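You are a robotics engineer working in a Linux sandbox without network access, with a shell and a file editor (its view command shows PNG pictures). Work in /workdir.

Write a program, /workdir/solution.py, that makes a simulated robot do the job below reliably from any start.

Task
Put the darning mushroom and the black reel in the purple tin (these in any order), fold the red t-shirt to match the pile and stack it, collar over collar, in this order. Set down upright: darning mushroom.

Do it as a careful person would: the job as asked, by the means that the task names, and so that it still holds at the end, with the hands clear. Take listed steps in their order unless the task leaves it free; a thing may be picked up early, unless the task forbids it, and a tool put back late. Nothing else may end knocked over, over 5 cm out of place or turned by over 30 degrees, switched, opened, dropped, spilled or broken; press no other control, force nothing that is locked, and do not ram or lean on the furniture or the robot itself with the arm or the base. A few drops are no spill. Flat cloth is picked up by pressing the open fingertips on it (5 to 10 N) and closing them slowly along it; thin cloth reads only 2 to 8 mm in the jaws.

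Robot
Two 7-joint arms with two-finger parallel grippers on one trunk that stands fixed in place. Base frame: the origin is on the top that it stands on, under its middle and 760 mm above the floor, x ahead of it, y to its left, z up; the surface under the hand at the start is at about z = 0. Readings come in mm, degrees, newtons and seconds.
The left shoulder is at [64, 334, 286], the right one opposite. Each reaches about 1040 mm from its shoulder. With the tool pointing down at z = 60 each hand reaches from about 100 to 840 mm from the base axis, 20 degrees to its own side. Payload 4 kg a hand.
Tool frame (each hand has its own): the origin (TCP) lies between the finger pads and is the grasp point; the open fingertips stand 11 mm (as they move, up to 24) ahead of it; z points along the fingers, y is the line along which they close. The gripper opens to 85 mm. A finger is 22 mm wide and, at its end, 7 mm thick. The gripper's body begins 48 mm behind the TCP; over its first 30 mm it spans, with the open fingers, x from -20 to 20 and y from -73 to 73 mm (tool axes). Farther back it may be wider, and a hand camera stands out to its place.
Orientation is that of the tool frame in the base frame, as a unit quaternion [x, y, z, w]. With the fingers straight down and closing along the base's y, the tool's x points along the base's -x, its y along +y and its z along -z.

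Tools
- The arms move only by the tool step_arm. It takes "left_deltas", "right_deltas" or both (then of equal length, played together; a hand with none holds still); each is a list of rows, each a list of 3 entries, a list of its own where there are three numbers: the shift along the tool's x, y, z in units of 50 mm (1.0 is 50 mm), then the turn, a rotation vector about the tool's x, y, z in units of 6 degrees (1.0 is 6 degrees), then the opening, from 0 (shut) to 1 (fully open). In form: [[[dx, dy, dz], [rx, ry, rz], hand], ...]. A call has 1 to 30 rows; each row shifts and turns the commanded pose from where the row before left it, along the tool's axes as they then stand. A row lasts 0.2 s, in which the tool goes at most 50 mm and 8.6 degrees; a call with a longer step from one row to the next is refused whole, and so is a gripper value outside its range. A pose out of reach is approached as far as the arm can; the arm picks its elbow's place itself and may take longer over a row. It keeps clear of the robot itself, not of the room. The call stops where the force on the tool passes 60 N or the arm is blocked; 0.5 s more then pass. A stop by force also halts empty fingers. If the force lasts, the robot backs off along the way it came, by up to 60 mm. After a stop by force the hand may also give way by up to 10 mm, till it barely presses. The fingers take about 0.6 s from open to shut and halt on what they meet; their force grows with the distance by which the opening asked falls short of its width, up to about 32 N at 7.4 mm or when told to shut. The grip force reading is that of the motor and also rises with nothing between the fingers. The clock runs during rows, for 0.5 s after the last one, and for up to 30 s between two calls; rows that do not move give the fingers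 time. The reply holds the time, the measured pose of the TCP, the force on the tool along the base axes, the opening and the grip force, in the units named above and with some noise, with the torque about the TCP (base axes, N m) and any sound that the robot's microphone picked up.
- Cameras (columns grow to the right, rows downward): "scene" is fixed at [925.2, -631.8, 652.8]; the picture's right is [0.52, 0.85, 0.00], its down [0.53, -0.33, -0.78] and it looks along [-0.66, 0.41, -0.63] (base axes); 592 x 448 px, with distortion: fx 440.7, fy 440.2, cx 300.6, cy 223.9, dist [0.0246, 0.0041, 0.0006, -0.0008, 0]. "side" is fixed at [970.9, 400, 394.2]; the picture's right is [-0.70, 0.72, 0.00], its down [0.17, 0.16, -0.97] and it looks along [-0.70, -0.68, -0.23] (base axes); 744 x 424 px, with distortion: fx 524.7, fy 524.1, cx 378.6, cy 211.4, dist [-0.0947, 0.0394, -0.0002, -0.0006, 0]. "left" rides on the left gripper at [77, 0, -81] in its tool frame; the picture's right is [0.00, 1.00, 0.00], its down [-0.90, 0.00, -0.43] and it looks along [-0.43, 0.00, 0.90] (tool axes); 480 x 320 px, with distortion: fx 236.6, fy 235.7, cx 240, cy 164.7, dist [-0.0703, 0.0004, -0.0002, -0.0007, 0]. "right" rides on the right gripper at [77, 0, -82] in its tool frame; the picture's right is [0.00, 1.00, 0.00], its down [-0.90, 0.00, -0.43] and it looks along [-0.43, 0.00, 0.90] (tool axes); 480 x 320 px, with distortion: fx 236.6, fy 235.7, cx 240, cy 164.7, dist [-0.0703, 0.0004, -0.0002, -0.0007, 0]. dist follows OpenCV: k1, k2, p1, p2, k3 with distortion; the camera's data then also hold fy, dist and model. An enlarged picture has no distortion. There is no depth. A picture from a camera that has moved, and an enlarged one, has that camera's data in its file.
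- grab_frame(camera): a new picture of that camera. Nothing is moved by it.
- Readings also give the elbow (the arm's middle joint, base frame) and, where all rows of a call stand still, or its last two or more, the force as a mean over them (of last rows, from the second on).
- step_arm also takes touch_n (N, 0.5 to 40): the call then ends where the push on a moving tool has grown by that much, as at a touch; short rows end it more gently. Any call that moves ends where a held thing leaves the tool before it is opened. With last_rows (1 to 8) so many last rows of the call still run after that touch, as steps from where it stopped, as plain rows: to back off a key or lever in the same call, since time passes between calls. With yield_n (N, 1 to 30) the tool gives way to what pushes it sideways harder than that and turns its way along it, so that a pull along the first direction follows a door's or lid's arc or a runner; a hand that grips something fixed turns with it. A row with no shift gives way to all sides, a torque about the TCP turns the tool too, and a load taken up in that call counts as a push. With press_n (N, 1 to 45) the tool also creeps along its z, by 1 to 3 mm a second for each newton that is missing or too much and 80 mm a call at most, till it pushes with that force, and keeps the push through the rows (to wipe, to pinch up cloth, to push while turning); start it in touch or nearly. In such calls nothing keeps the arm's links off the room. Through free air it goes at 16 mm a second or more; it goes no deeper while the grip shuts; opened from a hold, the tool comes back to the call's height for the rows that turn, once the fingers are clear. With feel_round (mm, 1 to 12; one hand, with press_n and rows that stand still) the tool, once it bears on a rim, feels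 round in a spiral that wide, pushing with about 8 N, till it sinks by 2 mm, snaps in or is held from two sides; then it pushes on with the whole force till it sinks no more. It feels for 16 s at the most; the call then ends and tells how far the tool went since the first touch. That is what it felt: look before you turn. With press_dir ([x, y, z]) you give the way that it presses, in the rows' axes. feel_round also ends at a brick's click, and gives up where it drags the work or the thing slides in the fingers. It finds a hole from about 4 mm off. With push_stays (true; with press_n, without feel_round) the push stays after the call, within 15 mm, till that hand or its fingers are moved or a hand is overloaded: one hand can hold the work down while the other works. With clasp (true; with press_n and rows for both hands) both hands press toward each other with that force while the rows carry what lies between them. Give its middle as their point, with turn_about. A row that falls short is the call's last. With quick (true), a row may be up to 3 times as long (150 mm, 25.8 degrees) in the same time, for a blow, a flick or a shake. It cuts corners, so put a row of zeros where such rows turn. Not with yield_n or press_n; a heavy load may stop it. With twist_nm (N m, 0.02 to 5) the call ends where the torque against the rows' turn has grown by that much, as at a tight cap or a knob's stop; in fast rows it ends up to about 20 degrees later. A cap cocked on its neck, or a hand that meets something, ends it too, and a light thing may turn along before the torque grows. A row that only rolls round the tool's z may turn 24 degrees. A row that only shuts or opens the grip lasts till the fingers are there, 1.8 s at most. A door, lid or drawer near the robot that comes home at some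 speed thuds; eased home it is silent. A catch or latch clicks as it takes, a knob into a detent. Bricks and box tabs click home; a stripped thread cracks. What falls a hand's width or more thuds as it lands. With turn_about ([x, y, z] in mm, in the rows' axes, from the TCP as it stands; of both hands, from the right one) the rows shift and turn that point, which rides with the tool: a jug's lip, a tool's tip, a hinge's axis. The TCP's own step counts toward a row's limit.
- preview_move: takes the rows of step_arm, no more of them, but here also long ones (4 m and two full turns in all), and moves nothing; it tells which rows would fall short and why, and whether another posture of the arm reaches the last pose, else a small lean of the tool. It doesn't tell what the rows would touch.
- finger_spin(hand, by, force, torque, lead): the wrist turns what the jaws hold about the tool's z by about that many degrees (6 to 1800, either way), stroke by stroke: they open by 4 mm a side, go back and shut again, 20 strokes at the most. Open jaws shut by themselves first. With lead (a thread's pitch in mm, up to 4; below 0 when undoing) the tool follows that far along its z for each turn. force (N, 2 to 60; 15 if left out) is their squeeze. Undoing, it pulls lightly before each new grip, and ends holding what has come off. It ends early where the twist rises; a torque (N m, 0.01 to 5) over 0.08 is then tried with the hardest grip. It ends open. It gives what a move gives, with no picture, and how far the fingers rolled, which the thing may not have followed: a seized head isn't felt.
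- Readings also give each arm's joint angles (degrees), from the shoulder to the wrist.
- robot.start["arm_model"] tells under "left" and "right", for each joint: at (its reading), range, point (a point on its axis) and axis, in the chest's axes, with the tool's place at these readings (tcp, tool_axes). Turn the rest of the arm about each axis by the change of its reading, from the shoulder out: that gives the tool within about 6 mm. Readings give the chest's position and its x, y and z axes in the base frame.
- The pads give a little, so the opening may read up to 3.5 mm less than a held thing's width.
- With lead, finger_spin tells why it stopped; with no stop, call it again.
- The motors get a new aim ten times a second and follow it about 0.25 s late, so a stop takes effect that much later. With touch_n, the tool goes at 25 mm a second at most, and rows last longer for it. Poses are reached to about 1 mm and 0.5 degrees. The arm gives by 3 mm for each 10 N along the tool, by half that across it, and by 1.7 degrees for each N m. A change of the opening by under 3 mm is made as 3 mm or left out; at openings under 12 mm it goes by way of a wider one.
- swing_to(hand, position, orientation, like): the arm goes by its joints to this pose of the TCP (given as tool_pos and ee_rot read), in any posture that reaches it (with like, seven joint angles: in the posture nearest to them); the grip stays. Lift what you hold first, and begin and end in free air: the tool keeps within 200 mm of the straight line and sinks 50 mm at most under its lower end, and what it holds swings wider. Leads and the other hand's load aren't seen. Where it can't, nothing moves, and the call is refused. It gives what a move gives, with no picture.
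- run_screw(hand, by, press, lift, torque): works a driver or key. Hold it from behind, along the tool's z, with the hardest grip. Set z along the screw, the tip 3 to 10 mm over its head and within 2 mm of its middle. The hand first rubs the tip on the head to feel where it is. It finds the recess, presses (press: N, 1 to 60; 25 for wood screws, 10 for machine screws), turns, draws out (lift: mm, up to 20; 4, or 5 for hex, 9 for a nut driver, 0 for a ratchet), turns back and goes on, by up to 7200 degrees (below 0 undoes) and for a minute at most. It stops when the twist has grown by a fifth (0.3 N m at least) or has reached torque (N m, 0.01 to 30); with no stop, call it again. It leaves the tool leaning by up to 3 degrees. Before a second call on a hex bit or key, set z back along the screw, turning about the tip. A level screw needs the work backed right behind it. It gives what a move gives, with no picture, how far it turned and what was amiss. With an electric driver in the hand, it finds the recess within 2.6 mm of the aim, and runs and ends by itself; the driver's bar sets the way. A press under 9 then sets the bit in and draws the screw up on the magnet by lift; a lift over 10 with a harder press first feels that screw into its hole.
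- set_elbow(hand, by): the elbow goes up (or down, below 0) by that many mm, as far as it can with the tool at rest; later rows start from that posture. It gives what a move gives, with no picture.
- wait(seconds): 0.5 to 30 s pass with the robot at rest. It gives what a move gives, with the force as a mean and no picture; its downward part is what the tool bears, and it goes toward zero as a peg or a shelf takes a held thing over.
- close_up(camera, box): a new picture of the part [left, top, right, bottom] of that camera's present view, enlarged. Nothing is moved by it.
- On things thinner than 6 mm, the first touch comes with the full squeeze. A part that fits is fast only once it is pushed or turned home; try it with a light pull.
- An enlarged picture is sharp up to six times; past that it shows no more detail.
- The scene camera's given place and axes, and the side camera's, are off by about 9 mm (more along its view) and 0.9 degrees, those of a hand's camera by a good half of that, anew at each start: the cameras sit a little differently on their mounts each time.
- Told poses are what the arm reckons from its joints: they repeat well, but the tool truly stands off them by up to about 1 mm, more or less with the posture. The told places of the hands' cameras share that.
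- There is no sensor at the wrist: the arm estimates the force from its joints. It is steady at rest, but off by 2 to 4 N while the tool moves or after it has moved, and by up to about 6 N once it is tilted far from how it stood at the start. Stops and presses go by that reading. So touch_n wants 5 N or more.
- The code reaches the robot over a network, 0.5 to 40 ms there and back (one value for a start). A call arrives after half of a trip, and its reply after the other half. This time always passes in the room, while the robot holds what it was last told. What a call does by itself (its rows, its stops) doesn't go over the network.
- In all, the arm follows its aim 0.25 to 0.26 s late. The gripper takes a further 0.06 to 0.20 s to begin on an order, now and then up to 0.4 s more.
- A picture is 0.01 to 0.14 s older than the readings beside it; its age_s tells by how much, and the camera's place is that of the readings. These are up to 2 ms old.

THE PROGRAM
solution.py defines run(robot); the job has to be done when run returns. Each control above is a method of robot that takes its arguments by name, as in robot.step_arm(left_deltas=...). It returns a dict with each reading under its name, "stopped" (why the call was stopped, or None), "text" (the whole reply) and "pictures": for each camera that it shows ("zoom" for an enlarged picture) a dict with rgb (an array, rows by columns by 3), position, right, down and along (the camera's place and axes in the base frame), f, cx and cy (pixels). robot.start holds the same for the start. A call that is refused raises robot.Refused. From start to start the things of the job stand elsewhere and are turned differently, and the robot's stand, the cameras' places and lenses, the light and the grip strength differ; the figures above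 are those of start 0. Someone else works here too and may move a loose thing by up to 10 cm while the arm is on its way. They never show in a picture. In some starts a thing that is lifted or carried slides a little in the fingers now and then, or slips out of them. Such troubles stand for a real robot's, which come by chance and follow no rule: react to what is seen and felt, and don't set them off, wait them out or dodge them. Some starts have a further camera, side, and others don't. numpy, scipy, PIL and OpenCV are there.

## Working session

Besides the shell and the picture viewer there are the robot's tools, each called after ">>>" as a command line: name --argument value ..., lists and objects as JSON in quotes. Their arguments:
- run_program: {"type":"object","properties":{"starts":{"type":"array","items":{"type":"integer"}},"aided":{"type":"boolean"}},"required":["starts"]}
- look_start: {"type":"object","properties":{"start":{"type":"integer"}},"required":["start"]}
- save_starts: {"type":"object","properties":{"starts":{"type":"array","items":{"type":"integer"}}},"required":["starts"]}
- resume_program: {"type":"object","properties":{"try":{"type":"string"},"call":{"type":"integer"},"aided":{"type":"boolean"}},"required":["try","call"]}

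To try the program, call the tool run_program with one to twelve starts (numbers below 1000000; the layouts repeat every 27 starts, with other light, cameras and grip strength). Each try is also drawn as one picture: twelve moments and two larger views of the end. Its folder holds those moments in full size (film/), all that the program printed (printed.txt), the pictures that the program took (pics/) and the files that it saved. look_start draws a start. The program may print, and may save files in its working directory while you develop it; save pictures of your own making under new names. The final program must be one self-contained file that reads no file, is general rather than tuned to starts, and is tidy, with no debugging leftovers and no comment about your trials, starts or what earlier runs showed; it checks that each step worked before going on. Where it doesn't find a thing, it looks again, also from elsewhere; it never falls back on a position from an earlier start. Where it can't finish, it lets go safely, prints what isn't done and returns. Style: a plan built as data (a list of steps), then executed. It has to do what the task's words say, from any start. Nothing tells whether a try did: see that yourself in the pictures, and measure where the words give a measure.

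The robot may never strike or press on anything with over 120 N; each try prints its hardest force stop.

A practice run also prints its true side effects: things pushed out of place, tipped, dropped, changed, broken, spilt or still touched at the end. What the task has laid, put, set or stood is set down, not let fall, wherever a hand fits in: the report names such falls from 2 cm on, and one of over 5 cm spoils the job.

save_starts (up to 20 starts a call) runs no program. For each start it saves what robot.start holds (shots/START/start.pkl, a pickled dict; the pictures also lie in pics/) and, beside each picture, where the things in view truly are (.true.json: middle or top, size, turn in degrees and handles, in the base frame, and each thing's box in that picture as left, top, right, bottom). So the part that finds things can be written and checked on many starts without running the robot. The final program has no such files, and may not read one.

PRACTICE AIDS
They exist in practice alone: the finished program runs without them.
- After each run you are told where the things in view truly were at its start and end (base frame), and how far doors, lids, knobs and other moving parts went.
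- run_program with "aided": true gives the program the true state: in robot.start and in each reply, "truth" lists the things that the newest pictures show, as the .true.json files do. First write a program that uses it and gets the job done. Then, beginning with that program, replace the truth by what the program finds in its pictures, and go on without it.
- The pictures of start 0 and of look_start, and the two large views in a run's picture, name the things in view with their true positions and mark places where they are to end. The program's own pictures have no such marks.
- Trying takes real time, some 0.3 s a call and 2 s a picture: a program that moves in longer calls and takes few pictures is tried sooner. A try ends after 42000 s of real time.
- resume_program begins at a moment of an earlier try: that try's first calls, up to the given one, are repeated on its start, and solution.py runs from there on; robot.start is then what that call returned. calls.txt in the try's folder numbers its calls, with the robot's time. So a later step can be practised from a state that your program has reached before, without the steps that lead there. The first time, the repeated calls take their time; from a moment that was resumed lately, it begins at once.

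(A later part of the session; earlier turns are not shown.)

```bash
cd /workdir; cat src/c_sight* src/d_shirt*
```

```text
# ---------------------------------------------------------------- sight

class View:
    """A picture with its camera; `hidden` marks the pixels that the robot itself covers."""

    def __init__(self, picture, gains=1.0):
        self.rgb = (picture["rgb"] * gains).astype(np.float32)
        self.position = np.array(picture["position"], float)
        self.axes = np.array([picture[name] for name in ("right", "down", "along")], float)
        self.focal = np.array([picture["f"], picture.get("fy", picture["f"])], float)
        self.centre = np.array([picture["cx"], picture["cy"]], float)
        self.lens = np.array(picture.get("dist") if picture.get("dist") is not None else np.zeros(5), float)
        self.hidden = np.zeros(self.rgb.shape[:2], np.uint8)

    def project(self, points):
        """Pixels of points, far outside the picture for those that the lens does not see."""
        local = (points - self.position) @ self.axes.T
        depth = np.maximum(local[..., 2], 1.0)
        x, y = local[..., 0] / depth, local[..., 1] / depth
        square = np.minimum(x * x + y * y, 2.5)
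        k1, k2, p1, p2, k3 = self.lens
        scale = 1 + square * (k1 + square * (k2 + square * k3))
        bent = np.stack([x * scale + 2 * p1 * x * y + p2 * (square + 2 * x * x),
                         y * scale + p1 * (square + 2 * y * y) + 2 * p2 * x * y], -1)
        return (bent * self.focal + self.centre).clip(-4000, 4000)

    def hide_balls(self, balls, radii):
        height, width = self.hidden.shape
        pixels = np.stack(np.meshgrid(np.arange(1.5, width, 4), np.arange(1.5, height, 4)), -1)
        matrix = np.array([[self.focal[0], 0, self.centre[0]], [0, self.focal[1], self.centre[1]], [0, 0, 1]])
        flat = cv2.undistortPoints(pixels.reshape(-1, 1, 2), matrix, self.lens)[:, 0]
        offsets = balls - self.position
        along = (unit(np.c_[flat, np.ones(len(flat))] @ self.axes) @ offsets.T).clip(0)
        covered = (dot(offsets, offsets) - along ** 2 < radii ** 2).any(1).reshape(pixels.shape[:2])
        self.hidden |= cv2.resize(covered.astype(np.uint8), (width, height), interpolation=cv2.INTER_NEAREST)

    def hide_fingers(self, pose):
        half, tip = pose[GAP] / 2, finger_length(pose[GAP])
        for side in (1, -1):
            corners = np.array([(x * width, side * y, z) for x in (1, -1) for width, y, z in (
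                (14, half - 3, tip + 4), (14, half + 12, tip + 4), (15, half - 3, tip - 42),
                (17, half + 24, tip - 36), (22, 0, -52), (22, 76, -45), (22, 76, -75), (22, 0, -75))])
            pixels = self.project(tcp_of(pose) + corners @ axes_of(pose).T)
            cv2.fillConvexPoly(self.hidden, cv2.convexHull(pixels.astype(np.int32)), 1)

    def from_above(self, sheet, z):
        """The picture laid on the level z, and where that level is in sight."""
        pixels = self.project(np.dstack([sheet.points, np.full(sheet.points.shape[:2], z)])).astype(np.float32)
        seen = cv2.remap(1 - self.hidden, pixels, None, cv2.INTER_NEAREST, borderValue=0) > 0
        return cv2.remap(self.rgb, pixels, None, cv2.INTER_LINEAR, borderMode=cv2.BORDER_REPLICATE), seen


def tints(rgb):
    """Log ratios red to green and green to blue, and the brightness."""
    smooth = cv2.GaussianBlur(rgb.astype(np.float32), (0, 0), 0.8) + 3
    log = np.log(smooth)
    return log[..., 0] - log[..., 1], log[..., 1] - log[..., 2], smooth.max(-1)


def between(value, low, high):
    return (value > low) & (value < high)


def white_gains(rgb):
    """Gains for red, green and blue that make the greyish parts of a picture grey."""
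    warm, yellow, bright = tints(rgb)
    greyish = between(warm, -0.16, 0.2) & between(yellow, -0.16, 0.24) & (bright > 45)
    return np.exp([-np.median(warm[greyish]), 0, np.median(yellow[greyish])]) if greyish.any() else 1.0


def is_red(rgb):
    warm, yellow, bright = tints(rgb)
    return (warm > 0.48) & between(yellow, -0.2, 0.46) & (bright > 24)


def is_purple(rgb):
    warm, yellow, _ = tints(rgb)
    return (warm > 0.15) & (yellow < -0.45)


def is_yellow(rgb):
    warm, yellow, bright = tints(rgb)
    return between(warm, -0.02, 0.25) & between(yellow, 0.5, 1.15) & (bright > 0.55 * np.median(bright))


def is_pale_wood(rgb):
    warm, yellow, bright = tints(rgb)
    return between(warm, 0.12, 0.42) & between(yellow, 0.1, 0.46) & (bright > 25)


def table_tops(rgb):
    """Masks of the two kinds of table top: brown wood and plain grey."""
    warm, yellow, bright = tints(rgb)
    wood = between(warm, 0.26, 0.8) & (yellow > 0.62)
    return wood, between(warm, -0.1, 0.22) & between(yellow, -0.12, 0.36) & (bright > 0.45 * np.median(bright))


def largest(mask):
    labels, count = ndimage.label(mask)
    return labels == 1 + np.bincount(labels.ravel())[1:].argmax() if count else mask


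def disc(radius):
    return cv2.getStructuringElement(cv2.MORPH_ELLIPSE, (2 * int(radius) + 1,) * 2)


def opened(mask, radius):
    return cv2.morphologyEx(mask.astype(np.uint8), cv2.MORPH_OPEN, disc(radius)) > 0


def closed(mask, radius):
    return cv2.morphologyEx(mask.astype(np.uint8), cv2.MORPH_CLOSE, disc(radius)) > 0


def silhouette(views, sheet, z, colour):
    """The largest shape of that colour on the level z; each view fills in what those before it do not see."""
    mask = np.zeros(sheet.points.shape[:2], bool)
    known = mask.copy()
    for view in views:
        rgb, seen = view.from_above(sheet, z)
        mask |= colour(rgb) & seen & ~known
        known |= seen
    return ndimage.binary_fill_holes(largest(opened(mask, 1))), known


def rectangle(sheet, mask):
    """The frame of the smallest rectangle round a mask, with its axis along the longer side, and its size."""
    centre, size, angle = cv2.minAreaRect(sheet.points[mask].astype(np.float32))
    return Frame(np.array(centre), toward(angle + 90 * (size[1] > size[0]))), np.array([max(size), min(size)])


def convex_hull(points):
    return cv2.convexHull(points.astype(np.float32))[:, 0]


def corners_of(frame, length, width):
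    return np.array([frame.at(u * length / 2, v * width / 2) for u, v in ((1, 1), (-1, 1), (-1, -1), (1, -1))])


def camera_offset(views, gaps, pose):
    """How far a hand's camera sits from its told place, in tool axes, by two views of the fingers at these gaps."""
    probes = np.array([
        (11, side * (gap / 2 + across), finger_length(gap) - back, inside)
        for gap in gaps for side in (1, -1) for inside in (1, -1) for place in (1, 2.5, 4, 5.5)
        for depth in (0.6, 1.7, 3.2) for across, back in ((place, inside * depth), (7 - inside * depth, place))])
    change = np.log(views[0].rgb + 12) - np.log(views[1].rgb + 12)
    change = cv2.GaussianBlur(change - np.median(change[:150], (0, 1)), (0, 0), 0.6)
    fingers, axes = cv2.GaussianBlur((norm(change) / 0.42).clip(0, 1), (0, 0), 0.7), axes_of(pose)

    def misfit(offset):
        pixels = views[0].project(tcp_of(pose) + (probes[:, :3] - offset[..., None, :]) @ axes.T)
        return -ndimage.map_coordinates(fingers, np.moveaxis(pixels[..., ::-1], -1, 0), order=1) @ probes[:, 3]

    offsets = np.array(list(itertools.product(np.arange(-22.5, 23, 1.5), repeat=3)))
    guess = offsets[np.concatenate([misfit(part) for part in np.array_split(offsets, 31)]).argmin()]
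    fit = optimize.minimize(misfit, guess, method="Nelder-Mead",
                            options={"initial_simplex": guess + np.r_[np.zeros((1, 3)), np.eye(3)], "xatol": 0.05})
    return fit.x if -fit.fun > 0.1 * len(probes) else np.zeros(3)


class Eyes:
    """Takes pictures, and brings a hand's camera to where it sees well."""

    def __init__(self, robot, arms):
        self.robot, self.arms, self.planner = robot, arms, arms.planner
        self.fixed = [camera for camera in robot.start["pictures"] if camera not in HANDS]
        self.gains = {camera: white_gains(picture["rgb"]) for camera, picture in robot.start["pictures"].items()}
        self.offsets, self.mounts = {hand: np.zeros(3) for hand in HANDS}, {}

    def calibrate(self):
        """Finds where each hand's camera sits by watching its own fingers close."""
        views, gaps = [], []
        for gap in (OPEN, 40):
            self.arms.shift(HANDS, gap=gap, rows=2)
            self.arms.shift(HANDS, gap=gap)
            views.append({hand: self.view(hand) for hand in HANDS})
            gaps.append({hand: self.arms.gap(hand) for hand in HANDS})
        for hand in HANDS:
            view, pose = views[1][hand], self.arms.now(hand)
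            offset = camera_offset([both[hand] for both in views], [both[hand] for both in gaps], pose)
            self.offsets[hand] += offset
            self.mounts[hand] = (view.position - pose[:3]) @ axes_of(pose) + offset, view.axes @ axes_of(pose)

    def view(self, camera):
        return self.prepared(camera, self.robot.grab_frame(camera=camera)["pictures"][camera])

    def close_up(self, camera, view, points):
        """An enlarged picture of the part of a view that holds these points."""
        pixels, size = view.project(points), np.array(view.rgb.shape[1::-1])
        half = np.clip((np.ptp(pixels, axis=0) / size).max(), 1 / 6, 0.98) * size / 2
        middle = np.clip((pixels.min(0) + pixels.max(0)) / 2, half, size - half)
        box = [int(value) for value in np.r_[middle - half, middle + half]]
        return self.prepared(camera, self.robot.close_up(camera=camera, box=box)["pictures"]["zoom"])

    def prepared(self, camera, picture):
        view = View(picture, self.gains[camera])
        if camera in HANDS:
            view.position += axes_of(self.arms.now(camera)) @ self.offsets[camera]
        for hand in HANDS:
            pose, first = self.arms.now(hand), len(HAND_BALLS) * (hand == camera)
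            view.hide_balls(self.planner.balls(hand, pose)[first:], RADII[first:])
            if hand == camera:
                view.hide_fingers(moved(pose, gap=self.arms.gap(hand)))
        return view

    def vantages(self, hand, points, heights):
        """For each yaw, the cost and the pose that sees these points best."""
        (mount, lens), centre, now = self.mounts[hand], points.mean(0), self.arms.pose[hand]
        rays = np.array([np.r_[radius * toward(angle), -height] for height in heights
                         for radius in (0, 60, 130, 210, 300) for angle in np.arange(0, 360, 30 if radius else 360)])
        leans = unit(rays[:, :2]) * np.degrees(np.arctan2(norm(rays[:, :2]), -rays[:, 2]))[:, None]
        for yaw in self.planner.bearing(hand, centre) + np.arange(-105, 106, 15):
            tilts = leans + 13 * toward(yaw)
            axes = tool_axes(yaw, tilts)
            aim = Aim(centre - rays - axes @ mount, yaw, max(now[GAP], 40), tilts, tilts)
            local = (points - centre + rays[:, None]) @ axes @ lens.T
            column, row = local[..., 0] / local[..., 2], local[..., 1] / local[..., 2]
            unseen = (np.abs(column) - 0.9).clip(0) + (-row - 0.62).clip(0) + (row - 0.14).clip(0)
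            balls, cost = self.planner.options(hand, aim)
            cost += over(200 - norm(balls[..., :2] - self.planner.shoulder[other_hand(hand)][:2]).min(1), 50)
            cost = (cost + 80 * unseen.mean(1) + (norm(leans) / 22) ** 2
                    - rays[:, 2] / 150 + norm(aim.point - now[:3]) / 900 + abs(yaw - now[YAW]) / 200)
            yield cost.min(), hand, aim.pose(cost.argmin())

    def overlook(self, points, heights):
        """Moves the better hand over these points; gives the hand and its view."""
        _, hand, pose = min((option for hand in HANDS for option in self.vantages(hand, points, heights)),
                            key=lambda option: option[0])
        camera = pose[:3] + axes_of(pose) @ self.mounts[hand][0]
        sight = np.concatenate([points + share * (camera - points) for share in np.arange(0.2, 1, 0.1)])
        with suppress(Shortfall):
            self.arms.travel({hand: pose}, sight=sight)
        return hand, self.view(hand)

    def search(self, colour, z, area):
        """The rough place of a coloured thing of about that area, from where the cameras are or from elsewhere."""
        sheet = Sheet((400, 0), 700, 5.0)
        places = itertools.product((350, 620), (0, -330, 330))
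        for view in itertools.chain(map(self.view, self.fixed[:1] + list(HANDS)), (
                self.overlook(at_level(ring(np.array(place), 200), 0), (560,))[1] for place in places)):
            mask = silhouette([view], sheet, z, colour)[0]
            if sheet.area(mask) > 0.35 * area:
                return sheet.points[mask].mean(0)
        raise Trouble("a thing of the job is nowhere to be seen")

    def inspect(self, colour, z, area, expected, heights=(360, 440, 520, 600)):
        """The whole shape of a coloured thing from above: the hand that saw it, its view, the raster and the mask."""
        for attempt in range(4):
            centre = (expected.min(0) + expected.max(0)) / 2
            hand, view = self.overlook(at_level(expected + (30 + 15 * attempt) * unit(expected - centre), z), heights)
            sheet = Sheet(centre, 440, 2.0)
            mask, known = silhouette([view], sheet, z, colour)
            if sheet.area(mask) < 0.3 * area:
                expected = ring(self.search(colour, z, area), 150)
            elif attempt == 3 or known[ndimage.binary_dilation(mask, iterations=4)].all():
                return hand, view, sheet, mask
            else:
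                outline = sheet.outline(mask)
                expected = outline[::len(outline) // 14]
        raise Trouble("a thing of the job is nowhere to be seen")


def at_level(points, z):
    return np.c_[points, np.full(len(points), z)]


def ring(centre, radius, count=10):
    return centre + radius * toward(np.arange(count) * 360 / count)


# ---------------------------------------------------------------- the shirt

def mirrored(half):
    half = np.array(half, float)
    return np.r_[half, half[::-1] * [1, -1]]


# Landmarks of one half of the flat shirt: along it from the hem, and across from its middle.
HEM, ARMPIT, CUFF_FOOT, CUFF_TOP = (0, 158), (266, 160), (256, 200), (335, 248)
SHOULDER, NECK, NAPE = (392, 165), (440, 54), (423, 0)
PATTERN = mirrored([HEM, ARMPIT, CUFF_FOOT, CUFF_TOP, SHOULDER, NECK, (426, 28), NAPE])
TUCKED_PATTERN = mirrored([(22, 150), (266, 154), (266, 182), (355, 186), (384, 160), (434, 54), (420, 28)])
PATTERN_SHEET = Sheet((200, 0), 520, 2.0)
SHIRT_AREA = PATTERN_SHEET.area(PATTERN_SHEET.fill(PATTERN))
SHIRT_MIDDLE = np.array([230.0, 0.0])
CORNERS = {(name, side): np.array(place, float) * [1, side]
           for name, place in (("hem", HEM), ("cuff", CUFF_TOP)) for side in (1, -1)}
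CORNER_INWARD = {(name, side): unit(way) * [1, side]
                 for name, way in (("hem", (1, -1)), ("cuff", (-0.1, -1))) for side in (1, -1)}
SHOULDER_FOLDS = [((along, 200), (along, -200)) for along in (320, 350, 385)]
SLANTING_FOLDS = [((0, -150), (325, 225)), ((0, -150), (190, 160)), ((0, 165), (430, 95))]


class Lie:
    """A way for the shirt to lie: flat, or with all that is beyond a fold turned in, and its sleeves out or tucked."""

    def __init__(self, fold=None, side=1):
        sheet, self.folded, self.level = PATTERN_SHEET, fold is not None, fold in SHOULDER_FOLDS
        beyond = np.full(sheet.points.shape[:2], -np.inf)
        if self.folded:
            start, end = np.array(fold, float)
            beyond = Frame(start, unit(end - start)).local(sheet.points * [1, side])[..., 1]
        most, least = sheet.fill(PATTERN) & (beyond < 10), sheet.fill(TUCKED_PATTERN) & (beyond < -10)
        self.errors = np.maximum(sheet.distance(most), -sheet.distance(least)).clip(0, 30)
        self.middle = sheet.points[most].mean(0)
        self.corners = [corner for corner, place in CORNERS.items() if sheet.read(beyond, place) < 45]

    def misfit(self, frame, points):
        return PATTERN_SHEET.read(self.errors, frame.local(points)).mean(-1) + 0.5 * self.folded


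LIES = [Lie(), *map(Lie, SHOULDER_FOLDS), *(Lie(fold, side) for fold in SLANTING_FOLDS for side in (1, -1))]


@dataclass
class Tip:
    """A place on the cloth's outline; `share` is how much of the ground around it is cloth."""
    point: np.ndarray
    inward: np.ndarray
    share: float


class Cloth:
    """The shirt as seen from above."""

    def __init__(self, sheet, mask, rgb):
        self.sheet, self.mask, self.rgb = sheet, mask, rgb
        self.points = sheet.points[mask]
        self.centre = self.points.mean(0)
        self.outline = sheet.outline(mask)
        self.spread = sheet.area(mask) / SHIRT_AREA
        self.distances = sheet.distance(mask)

    def distance(self, points):
        return self.sheet.read(self.distances, points)

    def tip_at(self, point, radius=35.0):
        around = self.points[norm(self.points - point) < radius]
        return Tip(point, unit(around.mean(0) - point), len(around) * self.sheet.step ** 2 / (np.pi * radius ** 2))

    def tips(self):
        """The corners of the outline, the sharpest first."""
        around = disc(35 / self.sheet.step).astype(np.float32)
        share = self.sheet.read(cv2.filter2D(self.mask.astype(np.float32), -1, around / around.sum()), self.outline)
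        tips = []
        for index in np.argsort(share):
            if (share[index] < 0.45 or not tips) and all(norm(self.outline[index] - tip.point) > 45 for tip in tips):
                tips.append(self.tip_at(self.outline[index]))
        return tips

    def fit(self, lie):
        """The misfit and the frame with which that lie explains the outline best."""
        points = self.outline[::max(1, len(self.outline) // 140)]

        def misfit(middle, angle):
            return lie.misfit(Frame(Frame(middle[..., None, :], toward(angle)).at(*-lie.middle), toward(angle)), points)

        middles = self.centre + list(itertools.product(np.arange(-24.0, 25, 8), repeat=2))
        angles = np.arange(0.0, 360, 5)
        costs = np.array([misfit(middles, angle) for angle in angles])
        guesses = [np.r_[middles[costs[k].argmin()], angles[k]] for k in np.argsort(costs.min(1))[:2]]
        best = min((optimize.minimize(lambda p: misfit(p[:2], p[2]), guess, method="Nelder-Mead", options={
            "initial_simplex": guess + np.r_[np.zeros((1, 3)), np.diag([6.0, 6.0, 2.0])], "xatol": 0.3, "fatol": 1e-2})
            for guess in guesses), key=lambda fit: fit.fun)
        return best.fun, Frame(Frame(best.x[:2], toward(best.x[2])).at(*-lie.middle), toward(best.x[2]))

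    def recognise(self):
        """The lie that explains the outline best and its frame, or None for both."""
        fits = [(*self.fit(lie), lie) for lie in LIES] if self.spread > 0.5 else []
        misfit, frame, lie = min(fits, key=lambda fit: fit[0], default=(np.inf, None, None))
        return (lie, frame) if misfit < 9.5 else (None, None)

    def corners(self, lie, frame):
        """The tips that lie where the shirt has its corners."""
        found, tips = {}, self.tips()
        for corner in lie.corners:
            place, inward = frame.at(*CORNERS[corner]), frame.turned(CORNER_INWARD[corner])
            near = [tip for tip in tips if norm(tip.point - place) < 62 and tip.inward @ inward > 0.5]
            if near:
                found[corner] = min(near, key=lambda tip: norm(tip.point - place) + 200 * tip.share)
        return found

    def ridges(self):
        """The share of the cloth that is lighter or darker than its surroundings."""
        light, inside = np.log(self.rgb.sum(-1) + 9), (self.distances < -4).astype(np.float32)
        fine, coarse = (cv2.GaussianBlur(light * inside, (0, 0), blur)
                        / cv2.GaussianBlur(inside, (0, 0), blur).clip(1e-3) for blur in (2, 15))
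        return (np.abs(fine - coarse)[self.distances < -12] > 0.08).mean()

    def roughness(self, frame):
        """Under 1 for a shirt that lies flat and smooth in this frame."""
        errors = PATTERN_SHEET.read(LIES[0].errors, frame.local(self.outline))
        return max(errors.mean() / 2, np.percentile(errors, 96) / 13, self.ridges() / 0.24)

    def extent(self, frame):
        """The least and the greatest place that the cloth covers along and across a frame."""
        return np.percentile(frame.local(self.outline), [1, 99], axis=0)


def neckline(view, nape, z, colour):
    """How clearly a close view shows the seam of a front neckline behind this frame, which points out of the neck."""
    sheet = Sheet(nape.at(-35), 130, 1.0)
    rgb, seen = view.from_above(sheet, z)
    light = cv2.GaussianBlur(np.log(rgb.sum(-1) + 9), (0, 0), 1.1)
    inside = sheet.distance(ndimage.binary_fill_holes(closed(colour(rgb), 3)) & seen) < -22

    def shifted(image, by):
        return cv2.warpAffine(image, np.c_[np.eye(2), -by[::-1]], image.shape, borderMode=cv2.BORDER_REPLICATE)

    normals, seams = toward(heading(-nape.axis) + np.arange(-50, 51, 25)), []
    for normal in normals:
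        smooth = np.mean([shifted(light, along * left_of(normal)) for along in np.arange(-9, 10, 1.5)], 0)
        seam = np.minimum(shifted(smooth, 5 * normal), shifted(smooth, -5 * normal)) - smooth
        seams.append(ndimage.maximum_filter(seam * inside, 7))
    near = norm(sheet.points - nape.at(-50)) < 42
    arcs = ([shifted(seam, radius * (normal + nape.axis)) for seam, normal in zip(seams, normals)]
            for radius in (38, 46, 55, 66))
    return max(np.sort(arc, 0)[1][near].max() for arc in arcs)
```

```bash
cd /workdir; cat src/e_tin* src/f_desk* src/j_job*
```

```text
# ---------------------------------------------------------------- the tin

BOARD_TOP, TIN_FLOOR, TIN_RIM, TIN_SIZE = 9.0, 13.0, 45.0, np.array([150.0, 100.0])
MATCH, SLOT, HOVER = 0.58, 31.0, 47.0
MUSHROOM_PROFILE = ((0, 26), (6, 27), (15, 10), (64, 11))
REEL_RINGS = ((0, 2, 4, 5, 6.5, 9.5, 11.5, 12.5), (-0.7, -0.55, 0.9, 0.6, -0.3, -0.3, 0.8, 0.85))


def find_mushroom(view, near, radius, base):
    """Its place, by the outline that it has in this view when it stands, and the match from 0 to 1."""
    sheet, patch, place = Sheet(near, radius + 70, 1.5), Sheet((0, 0), 120, 1.5), near
    rgb, seen = view.from_above(sheet, base)
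    evidence = opened(is_pale_wood(rgb) & seen, 3).astype(np.float32)
    for reach in (radius, 15):
        eye = view.position - np.r_[place, base]
        rims = [(ring(np.zeros(2), r, 16) * eye[2] - eye[:2] * h) / (eye[2] - h) for h, r in MUSHROOM_PROFILE]
        solid = np.any([patch.fill(convex_hull(np.r_[a, b])) for a, b in zip(rims, rims[1:])], 0)
        around = between(patch.distance(solid), 4, 15)
        score = cv2.filter2D(evidence, -1, (solid / solid.sum() - 2 * around / around.sum()).astype(np.float32))
        score[norm(sheet.points - place) > reach] = -1
        place = sheet.points[score > score.max() - 0.02].mean(0)
    return place, score.max()


def find_reel(view, near, radius, base):
    """Its place, by the light and dark rings on its top, and the match from 0 to 1."""
    sheet, radii = Sheet(near, radius + 15, 0.75), norm(Sheet((0, 0), 12.75, 0.75).points)
    rgb, seen = view.from_above(sheet, base + 40)
    light, (warm, yellow, _) = np.log(rgb.sum(-1) + 9), tints(rgb)
    weights = (radii < 12.5) / np.maximum(radii, 2)
    weights /= weights.sum()
    rings = np.interp(radii, *REEL_RINGS)
    rings -= (weights * rings).sum()

    def mean(image, factor=1.0):
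        return cv2.filter2D(image.astype(np.float32), -1, (weights * factor).astype(np.float32))

    score = mean(light, rings) / np.sqrt((mean(light ** 2) - mean(light) ** 2 + 0.01) * (weights * rings ** 2).sum())
    score[(norm(sheet.points - near) > radius) | (mean(seen) < 0.6) | (mean(np.hypot(warm, yellow)) > 0.35)] = 0
    return sheet.points.reshape(-1, 2)[score.argmax()], score.max()


@dataclass(frozen=True)
class Thing:
    """A round thing that stands upright; its profile lists (height, radius) from the foot up."""
    name: str
    find: object
    profile: tuple
    grip_height: float
    grip_width: float


MUSHROOM = Thing("darning mushroom", find_mushroom, MUSHROOM_PROFILE, 50, 21)
REEL = Thing("black reel", find_reel, ((0, 13), (40, 13)), 33, 25)


class Tin:
    """Puts things into the purple tin."""

    def __init__(self, eyes):
        self.eyes, self.arms, self.planner = eyes, eyes.arms, eyes.planner
        self.frame = Frame(eyes.search(is_purple, TIN_RIM, TIN_SIZE.prod()), np.array([1.0, 0.0]))
        self.places = {}

    def level(self, place):
        return TIN_FLOOR if (np.abs(self.frame.local(place)) < TIN_SIZE / 2 - 8).all() else BOARD_TOP

    def track(self, view):
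        """Fits the tin's rim to a view that may show only a part of it; tells whether it shows enough."""
        sheet = Sheet(self.frame.origin, 220, 2.0)
        rgb, seen = view.from_above(sheet, TIN_RIM)
        purple = is_purple(rgb) & seen
        if sheet.area(purple) < 0.09 * TIN_SIZE.prod():
            return False
        outside = seen & ~ndimage.binary_fill_holes(purple) & ~is_pale_wood(rgb)
        evidence, patch, fits = (purple - 0.5 * outside).astype(np.float32), Sheet((0, 0), 120, 2.0), []
        eye = view.position - np.r_[self.frame.origin, BOARD_TOP]
        for angle in heading(self.frame.axis) + np.arange(-90, 90, 3):
            rim = corners_of(Frame(np.zeros(2), toward(angle)), *TIN_SIZE)
            foot = 0.96 * rim + (eye[:2] - rim) * (TIN_RIM - BOARD_TOP) / eye[2]
            solid = patch.fill(convex_hull(np.r_[rim, foot]))
            score = cv2.filter2D(evidence, -1, solid.astype(np.float32))
            score -= 3 * norm(sheet.points - self.frame.origin).clip(0, 60)
            fits.append((score.max(), Frame(sheet.points[score > score.max() - 3].mean(0), toward(angle))))
        before, stowed = self.frame, list(filter(self.is_stowed, self.places))
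        self.frame = max(fits, key=lambda fit: fit[0])[1]
        if norm(self.frame.origin - before.origin) > 15:
            self.places.update({thing: self.frame.at(*before.local(self.places[thing])) for thing in stowed})
        return True

    def locate(self, thing, view, near, radius):
        """Notes the thing's place if this view shows it standing; tells whether it does."""
        place, match = thing.find(view, near, radius, self.level(near))
        if match > MATCH:
            self.places[thing] = thing.find(view, place, 15, self.level(place))[0]
        return match > MATCH

    def look_closely(self, thing, hand, view, others=()):
        """Enlarges the likeliest part of a view, and then the other parts, till one shows the thing."""
        spots = [thing.find(view, self.frame.origin, 290, BOARD_TOP)[0], *others]
        return any(self.locate(thing, self.eyes.close_up(hand, view, at_level(ring(spot, 100), BOARD_TOP)), spot, 150)
                   for spot in spots)

    def look_for(self, thing):
        """Finds the tin and a thing in or around it, from above and then from other sides."""
        for shift in np.r_[np.zeros((1, 2)), ring(np.zeros(2), 150, 4)]:
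            centre = (self.places.get(thing, self.frame.origin) + self.frame.origin) / 2 + shift
            hand, view = self.eyes.overlook(at_level(ring(centre, 180), BOARD_TOP), (420, 480))
            if not self.track(view):
                self.frame = Frame(self.eyes.search(is_purple, TIN_RIM, TIN_SIZE.prod()), self.frame.axis)
            elif self.look_closely(thing, hand, view, ring(self.frame.origin, 140, 5)):
                self.look_closely(REEL if thing == MUSHROOM else MUSHROOM, hand, view)
                return
        raise Trouble(f"the {thing.name} is not to be seen standing")

    def target(self, thing):
        """The half of the tin that is farther from the other thing, be that inside or still outside."""
        others = [place for other, place in self.places.items() if other != thing] or [self.frame.at(SLOT)]
        return max((self.frame.at(way * SLOT) for way in (1, -1)), key=lambda half: norm(half - others[0]))

    def obstacles(self, thing):
        """The place, radius and top of each part of the rim and of the other thing."""
        rim = corners_of(self.frame, *TIN_SIZE)
        obstacles = [(a + share * (b - a), 4, TIN_RIM) for a, b in zip(rim, np.roll(rim, 1, 0))
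                     for share in np.arange(0, 1, 0.1)]
        return obstacles + [(spot, radius, self.level(spot) + height) for other, spot in self.places.items()
                            for height, radius in other.profile[1:] if other != thing]

    def grasp_options(self, hand, thing, place, base, yaw, leans):
        """Costs of holding the thing there with the hand leaning about its closing line, and the aim."""
        tilts = leans[:, None] * toward(yaw)
        axes = tool_axes(yaw, tilts)
        centre = np.r_[place, base + thing.grip_height]
        aim = Aim(centre + FINGERTIP * axes[..., 2], yaw, thing.grip_width + 28, tilts=tilts)
        half = aim.gap / 2
        fingers = centre + np.array([(x, side * y, z) for x in (-13, 13) for side in (1, -1) for y, z in (
            (half + 7, 22), (half + 12, 0), (half + 24, -20), (66, -45), (73, -70))]) @ axes.transpose(0, 2, 1)
        room = np.min([np.hypot((norm(fingers[..., :2] - spot) - radius).clip(0), (fingers[..., 2] - top).clip(0))
                       for spot, radius, top in self.obstacles(thing)], (0, 2))
        raised = replace(aim, point=aim.point + [0, 0, 70])
        return (np.maximum(self.planner.options(hand, aim)[1], self.planner.options(hand, raised)[1])
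                + over(14 - room, 6)), aim

    def plan(self, thing, hands):
        """The hand and its poses for taking the thing and for setting it down, with the same lean."""
        leans, best = np.arange(-48.0, 49, 6), None
        place, target = self.places[thing], self.target(thing)
        for hand in hands:
            yaws = self.planner.bearing(hand, place) + np.arange(-150, 151, 15)
            picks = [self.grasp_options(hand, thing, place, self.level(place), yaw, leans) for yaw in yaws]
            puts = [self.grasp_options(hand, thing, target, TIN_FLOOR, yaw, leans) for yaw in yaws]
            for (pick_cost, pick), (put_cost, put) in itertools.product(picks, puts):
                cost = (pick_cost + put_cost + abs(put.yaw - pick.yaw) / 120
                        + abs(pick.yaw - self.arms.pose[hand][YAW]) / 300)
                if best is None or cost.min() < best[0]:
                    best = cost.min(), hand, *(aim.pose(cost.argmin()) for aim in (pick, put))
        if best[0] > 4 * FEASIBLE:
            raise Trouble(f"no hand can get at the {thing.name}")
        return best[1:]

    def approach(self, thing):
        """Hovers just over the thing until a last look finds it under the fingers."""
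        for _ in range(3):
            planned = self.places[thing]
            hand, pick, put = self.plan(thing, HANDS)
            self.arms.travel({hand: moved(pick, up=HOVER)}, later=[{hand: pick}, {hand: put}])
            if not self.locate(thing, self.eyes.view(hand), planned, 70):
                break
            if norm(self.places[thing] - planned) < 18:
                return hand, moved(pick, self.places[thing] - planned), put
        raise Trouble(f"the {thing.name} is not where it was seen")

    def check_hold(self, hand, thing):
        if abs(self.arms.gap(hand) - thing.grip_width) > 8:
            raise Trouble(f"the {thing.name} is not in the fingers")

    def is_stowed(self, thing):
        return thing in self.places and self.level(self.places[thing]) == TIN_FLOOR

    def pick_up(self, thing, hand, pick):
        arms = self.arms
        arms.move({hand: moved(pick, up=HOVER)}, {hand: moved(pick, up=12)}, {hand: pick}, step=25)
        if abs(arms.gap(hand) - pick[GAP]) > 3 or norm(arms.force(hand)) > 15:
            arms.shift([hand], up=HOVER + 20)
            raise Trouble(f"a finger has met the {thing.name}")
        arms.shift([hand], gap=thing.grip_width + 6)
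        arms.shift([hand], gap=0)
        self.check_hold(hand, thing)

    def retrack(self, hand, higher):
        """Finds the tin again from the carrying hand, if need be from a higher pose."""
        if not self.track(self.eyes.view(hand)):
            self.arms.carry([{hand: higher}])
            if not self.track(self.eyes.view(hand)):
                raise Trouble("the tin is out of sight")

    def set_down(self, thing, hand, put):
        """Carries the held thing low over what is in its way and stands it in the tin, wherever that now is."""
        arms, target = self.arms, self.target(thing)
        way = np.linspace(self.places[thing], target, 30)
        tops = [top for spot, radius, top in self.obstacles(thing) if norm(way - spot).min() < radius + 36]
        clear = max(tops + [TIN_RIM]) + 13 - TIN_FLOOR
        arms.move({hand: moved(arms.pose[hand], up=clear + 4)}, {hand: moved(put, up=clear)}, step=22)
        touches = []
        for inward in (0.0, 0.25, 0.5):
            self.check_hold(hand, thing)
            self.retrack(hand, moved(put, up=clear + 130))
            place = moved(put, self.target(thing) + inward * (self.frame.origin - self.target(thing)) - target)
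            arms.move({hand: moved(place, up=clear)}, step=15)
            arms.move({hand: moved(place, up=-14)}, step=3, touch_n=5)
            touches.append(arms.pose[hand][2] - put[2])
            if touches[-1] < 7 or len(touches) == 3 or len(touches) == 2 and np.ptp(touches) < 2.5:
                break
            arms.move({hand: moved(place, up=clear)}, step=22)
        arms.shift([hand], gap=thing.grip_width + 14, rows=3)
        arms.shift([hand], up=90, step=25)

    def stow(self, thing):
        self.look_for(thing)
        if not self.is_stowed(thing):
            hand, pick, put = self.approach(thing)
            self.pick_up(thing, hand, pick)
            self.set_down(thing, hand, moved(put, gap=0))
            if not self.locate(thing, self.eyes.view(hand), self.target(thing), 40):
                self.look_for(thing)
        if not self.is_stowed(thing):
            raise Trouble(f"the {thing.name} is not seen standing in the tin")


# ---------------------------------------------------------------- the desk

PILE_TOP, PILE_EDGE, PILE_RIM, PILE_AREA = 51.0, 42.0, 8.0, 40000.0
WORK_DEPTH, TALL_HEIGHT = 595.0, 220.0


class Desk:
    """The pile, with its axis from collar to bottom edge, and the free part of the table beside it."""

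    def __init__(self, eyes, tin):
        self.eyes, self.tin = eyes, tin
        self.pile = self.pile_size = None
        self.shirt_place = eyes.search(is_red, 20, 0.2 * SHIRT_AREA)
        views = [self.find_pile(ring(eyes.search(is_yellow, PILE_TOP, PILE_AREA), 160))]
        across = self.pile.local(self.shirt_place)[1]
        for along in (-40, -290):
            strip = corners_of(Frame(self.pile.at(along, across), self.pile.axis), 330, 660)
            views.append(eyes.overlook(at_level(strip, 0), (520, 600))[1])
        self.sheet = Sheet(self.pile.at(-150, across), 800, 4.0)
        free = self.free_ground(views)
        self.clearances = self.sheet.distance(~free & (self.overhang(self.sheet.points) < -10))
        self.places = self.sheet.points[::6, ::6][free[::6, ::6]]

    def find_pile(self, expected):
        hand, view, sheet, mask = self.eyes.inspect(is_yellow, PILE_EDGE, PILE_AREA, expected)
        frame, size = rectangle(sheet, opened(mask, 3))
        if not 0.75 < size.prod() / PILE_AREA < 1.3:
            raise Trouble("the pile is not seen clearly")
        close = self.eyes.close_up(hand, view, at_level(corners_of(frame, *size + 30), PILE_TOP))
        ends = [neckline(close, Frame(frame.at(way * (size[0] / 2 - 14)), way * frame.axis), PILE_TOP, is_yellow)
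                for way in (1, -1)]
        self.pile, self.pile_size = Frame(frame.origin, frame.axis * np.sign(ends[1] - ends[0])), size + PILE_RIM
        return view

    def overhang(self, points):
        """How far points lie beyond the table, which is trusted only as far out as the pile's board reaches."""
        return dot(points - self.pile.origin, self.pile.axis) - (self.pile_size[0] / 2 + 26)

    def free_ground(self, views):
        sheet = self.sheet
        wood, plain, shirt = (np.zeros(sheet.points.shape[:2], bool) for _ in range(3))
        for view in views:
            rgb, seen = view.from_above(sheet, 0)
            for mask, match in zip((wood, plain, shirt), (*table_tops(rgb), is_red(rgb))):
                mask |= match & seen
        shirt = sheet.distance(largest(opened(shirt, 2))) < 25
        blocked = sheet.fill(corners_of(self.pile, *self.pile_size + 30)) | (self.overhang(sheet.points) > 0)
        blocked |= sheet.distance(sheet.fill(corners_of(self.tin.frame, *TIN_SIZE))) < 28
        for centre, radius, _ in self.eyes.planner.columns:
            blocked |= norm(sheet.points - centre) < radius + 5
        plain = largest(opened(closed(plain, 1) & ~blocked, 3) | shirt)
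        free = closed(opened(wood, 1) | plain, 3) & ~blocked
        labels = ndimage.label(~free)[0]
        specks = (np.bincount(labels.ravel()) * sheet.step ** 2 < 700)[labels]
        return largest(opened(free | specks, 12))

    def heights(self, points):
        """How high the things at these places may be; at the back of the desk they may be tall."""
        clearance, at_back = self.sheet.read(self.clearances, points), self.overhang(points) < -WORK_DEPTH
        return np.where(at_back & (clearance < 75), TALL_HEIGHT, CLUTTER_HEIGHT * (clearance < 25))

    def level(self, point):
        return PILE_TOP * (np.abs(self.pile.local(point)) < self.pile_size / 2 + 5).all()

    def crowding(self, points, overhang=0.0):
        """A cost for cloth at these places."""
        return over(24 - self.sheet.read(self.clearances, points), 14) + over(self.overhang(points) - overhang, 12)


# ---------------------------------------------------------------- the job

class Job:
    """The robot's parts, and what has been found of the things."""

    def __init__(self, robot):
        self.arms = Arms(robot, Planner(robot.start))
        self.eyes = Eyes(robot, self.arms)
        self.tin = self.shirt = None

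    def find_tin(self):
        self.tin = Tin(self.eyes)

    def survey_desk(self):
        desk = Desk(self.eyes, self.tin)
        self.arms.planner.heights = desk.heights
        self.shirt = Shirt(self.eyes, desk)

    def let_go(self):
        """Lowers whatever the hands may hold till they touch, opens them and raises them."""
        arms = self.arms
        holding = [hand for hand in HANDS if arms.pose[hand][GAP] == 0 and arms.gap(hand) > HELD_GAP]
        with suppress(Trouble):
            if holding:
                arms.carry([{hand: moved(arms.pose[hand], up=min(0, 90 - arms.pose[hand][2])) for hand in holding}])
                arms.move({hand: moved(arms.pose[hand], up=min(0, 15 - arms.pose[hand][2])) for hand in holding},
                          step=5, touch_n=6)
        for hand in HANDS:
            with suppress(Trouble):
                if arms.pose[hand][GAP] < 40:
                    arms.shift([hand], gap=42)
                if arms.pose[hand][2] < 110:
                    arms.shift([hand], up=110 - arms.pose[hand][2])


@dataclass
class Step:
    """A part of the job; the plan goes on without one that is not needed by those after it."""
    name: str
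    action: object
    tries: int = 5
    needed: bool = True


SPREAD = Step("spread the shirt face down", lambda job: job.shirt.spread(), 8)
PLAN = [
    Step("calibrate the hand cameras", lambda job: job.eyes.calibrate()),
    Step("find the tin", lambda job: job.find_tin()),
    Step("stand the darning mushroom in the tin", lambda job: job.tin.stow(MUSHROOM), needed=False),
    Step("stand the black reel in the tin", lambda job: job.tin.stow(REEL), needed=False),
    Step("survey the desk", lambda job: job.survey_desk()),
    SPREAD,
    Step("fold in the shirt's left side", lambda job: job.shirt.fold_side(1)),
    Step("fold in the shirt's right side", lambda job: job.shirt.fold_side(-1)),
    Step("fold the shirt's upper half down", lambda job: job.shirt.halve()),
    Step("stack the shirt on the pile", lambda job: job.shirt.stack()),
]


def run(robot):
    job, index, failures, undone = Job(robot), 0, [0] * len(PLAN), []
    while index < len(PLAN):
        step = PLAN[index]
        try:
            step.action(job)
            index += 1
        except (Trouble, robot.Refused) as trouble:
            print(f"{step.name}: {trouble}")
            job.let_go()
            failures[index] += 1
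            if failures[index] < step.tries:
                index = PLAN.index(SPREAD) if isinstance(trouble, Untidy) else index
            else:
                end = len(PLAN) if step.needed else index + 1
                undone, index = undone + [left.name for left in PLAN[index:end]], end
    print("not done: " + "; ".join(undone) if undone else "all steps are done")
```

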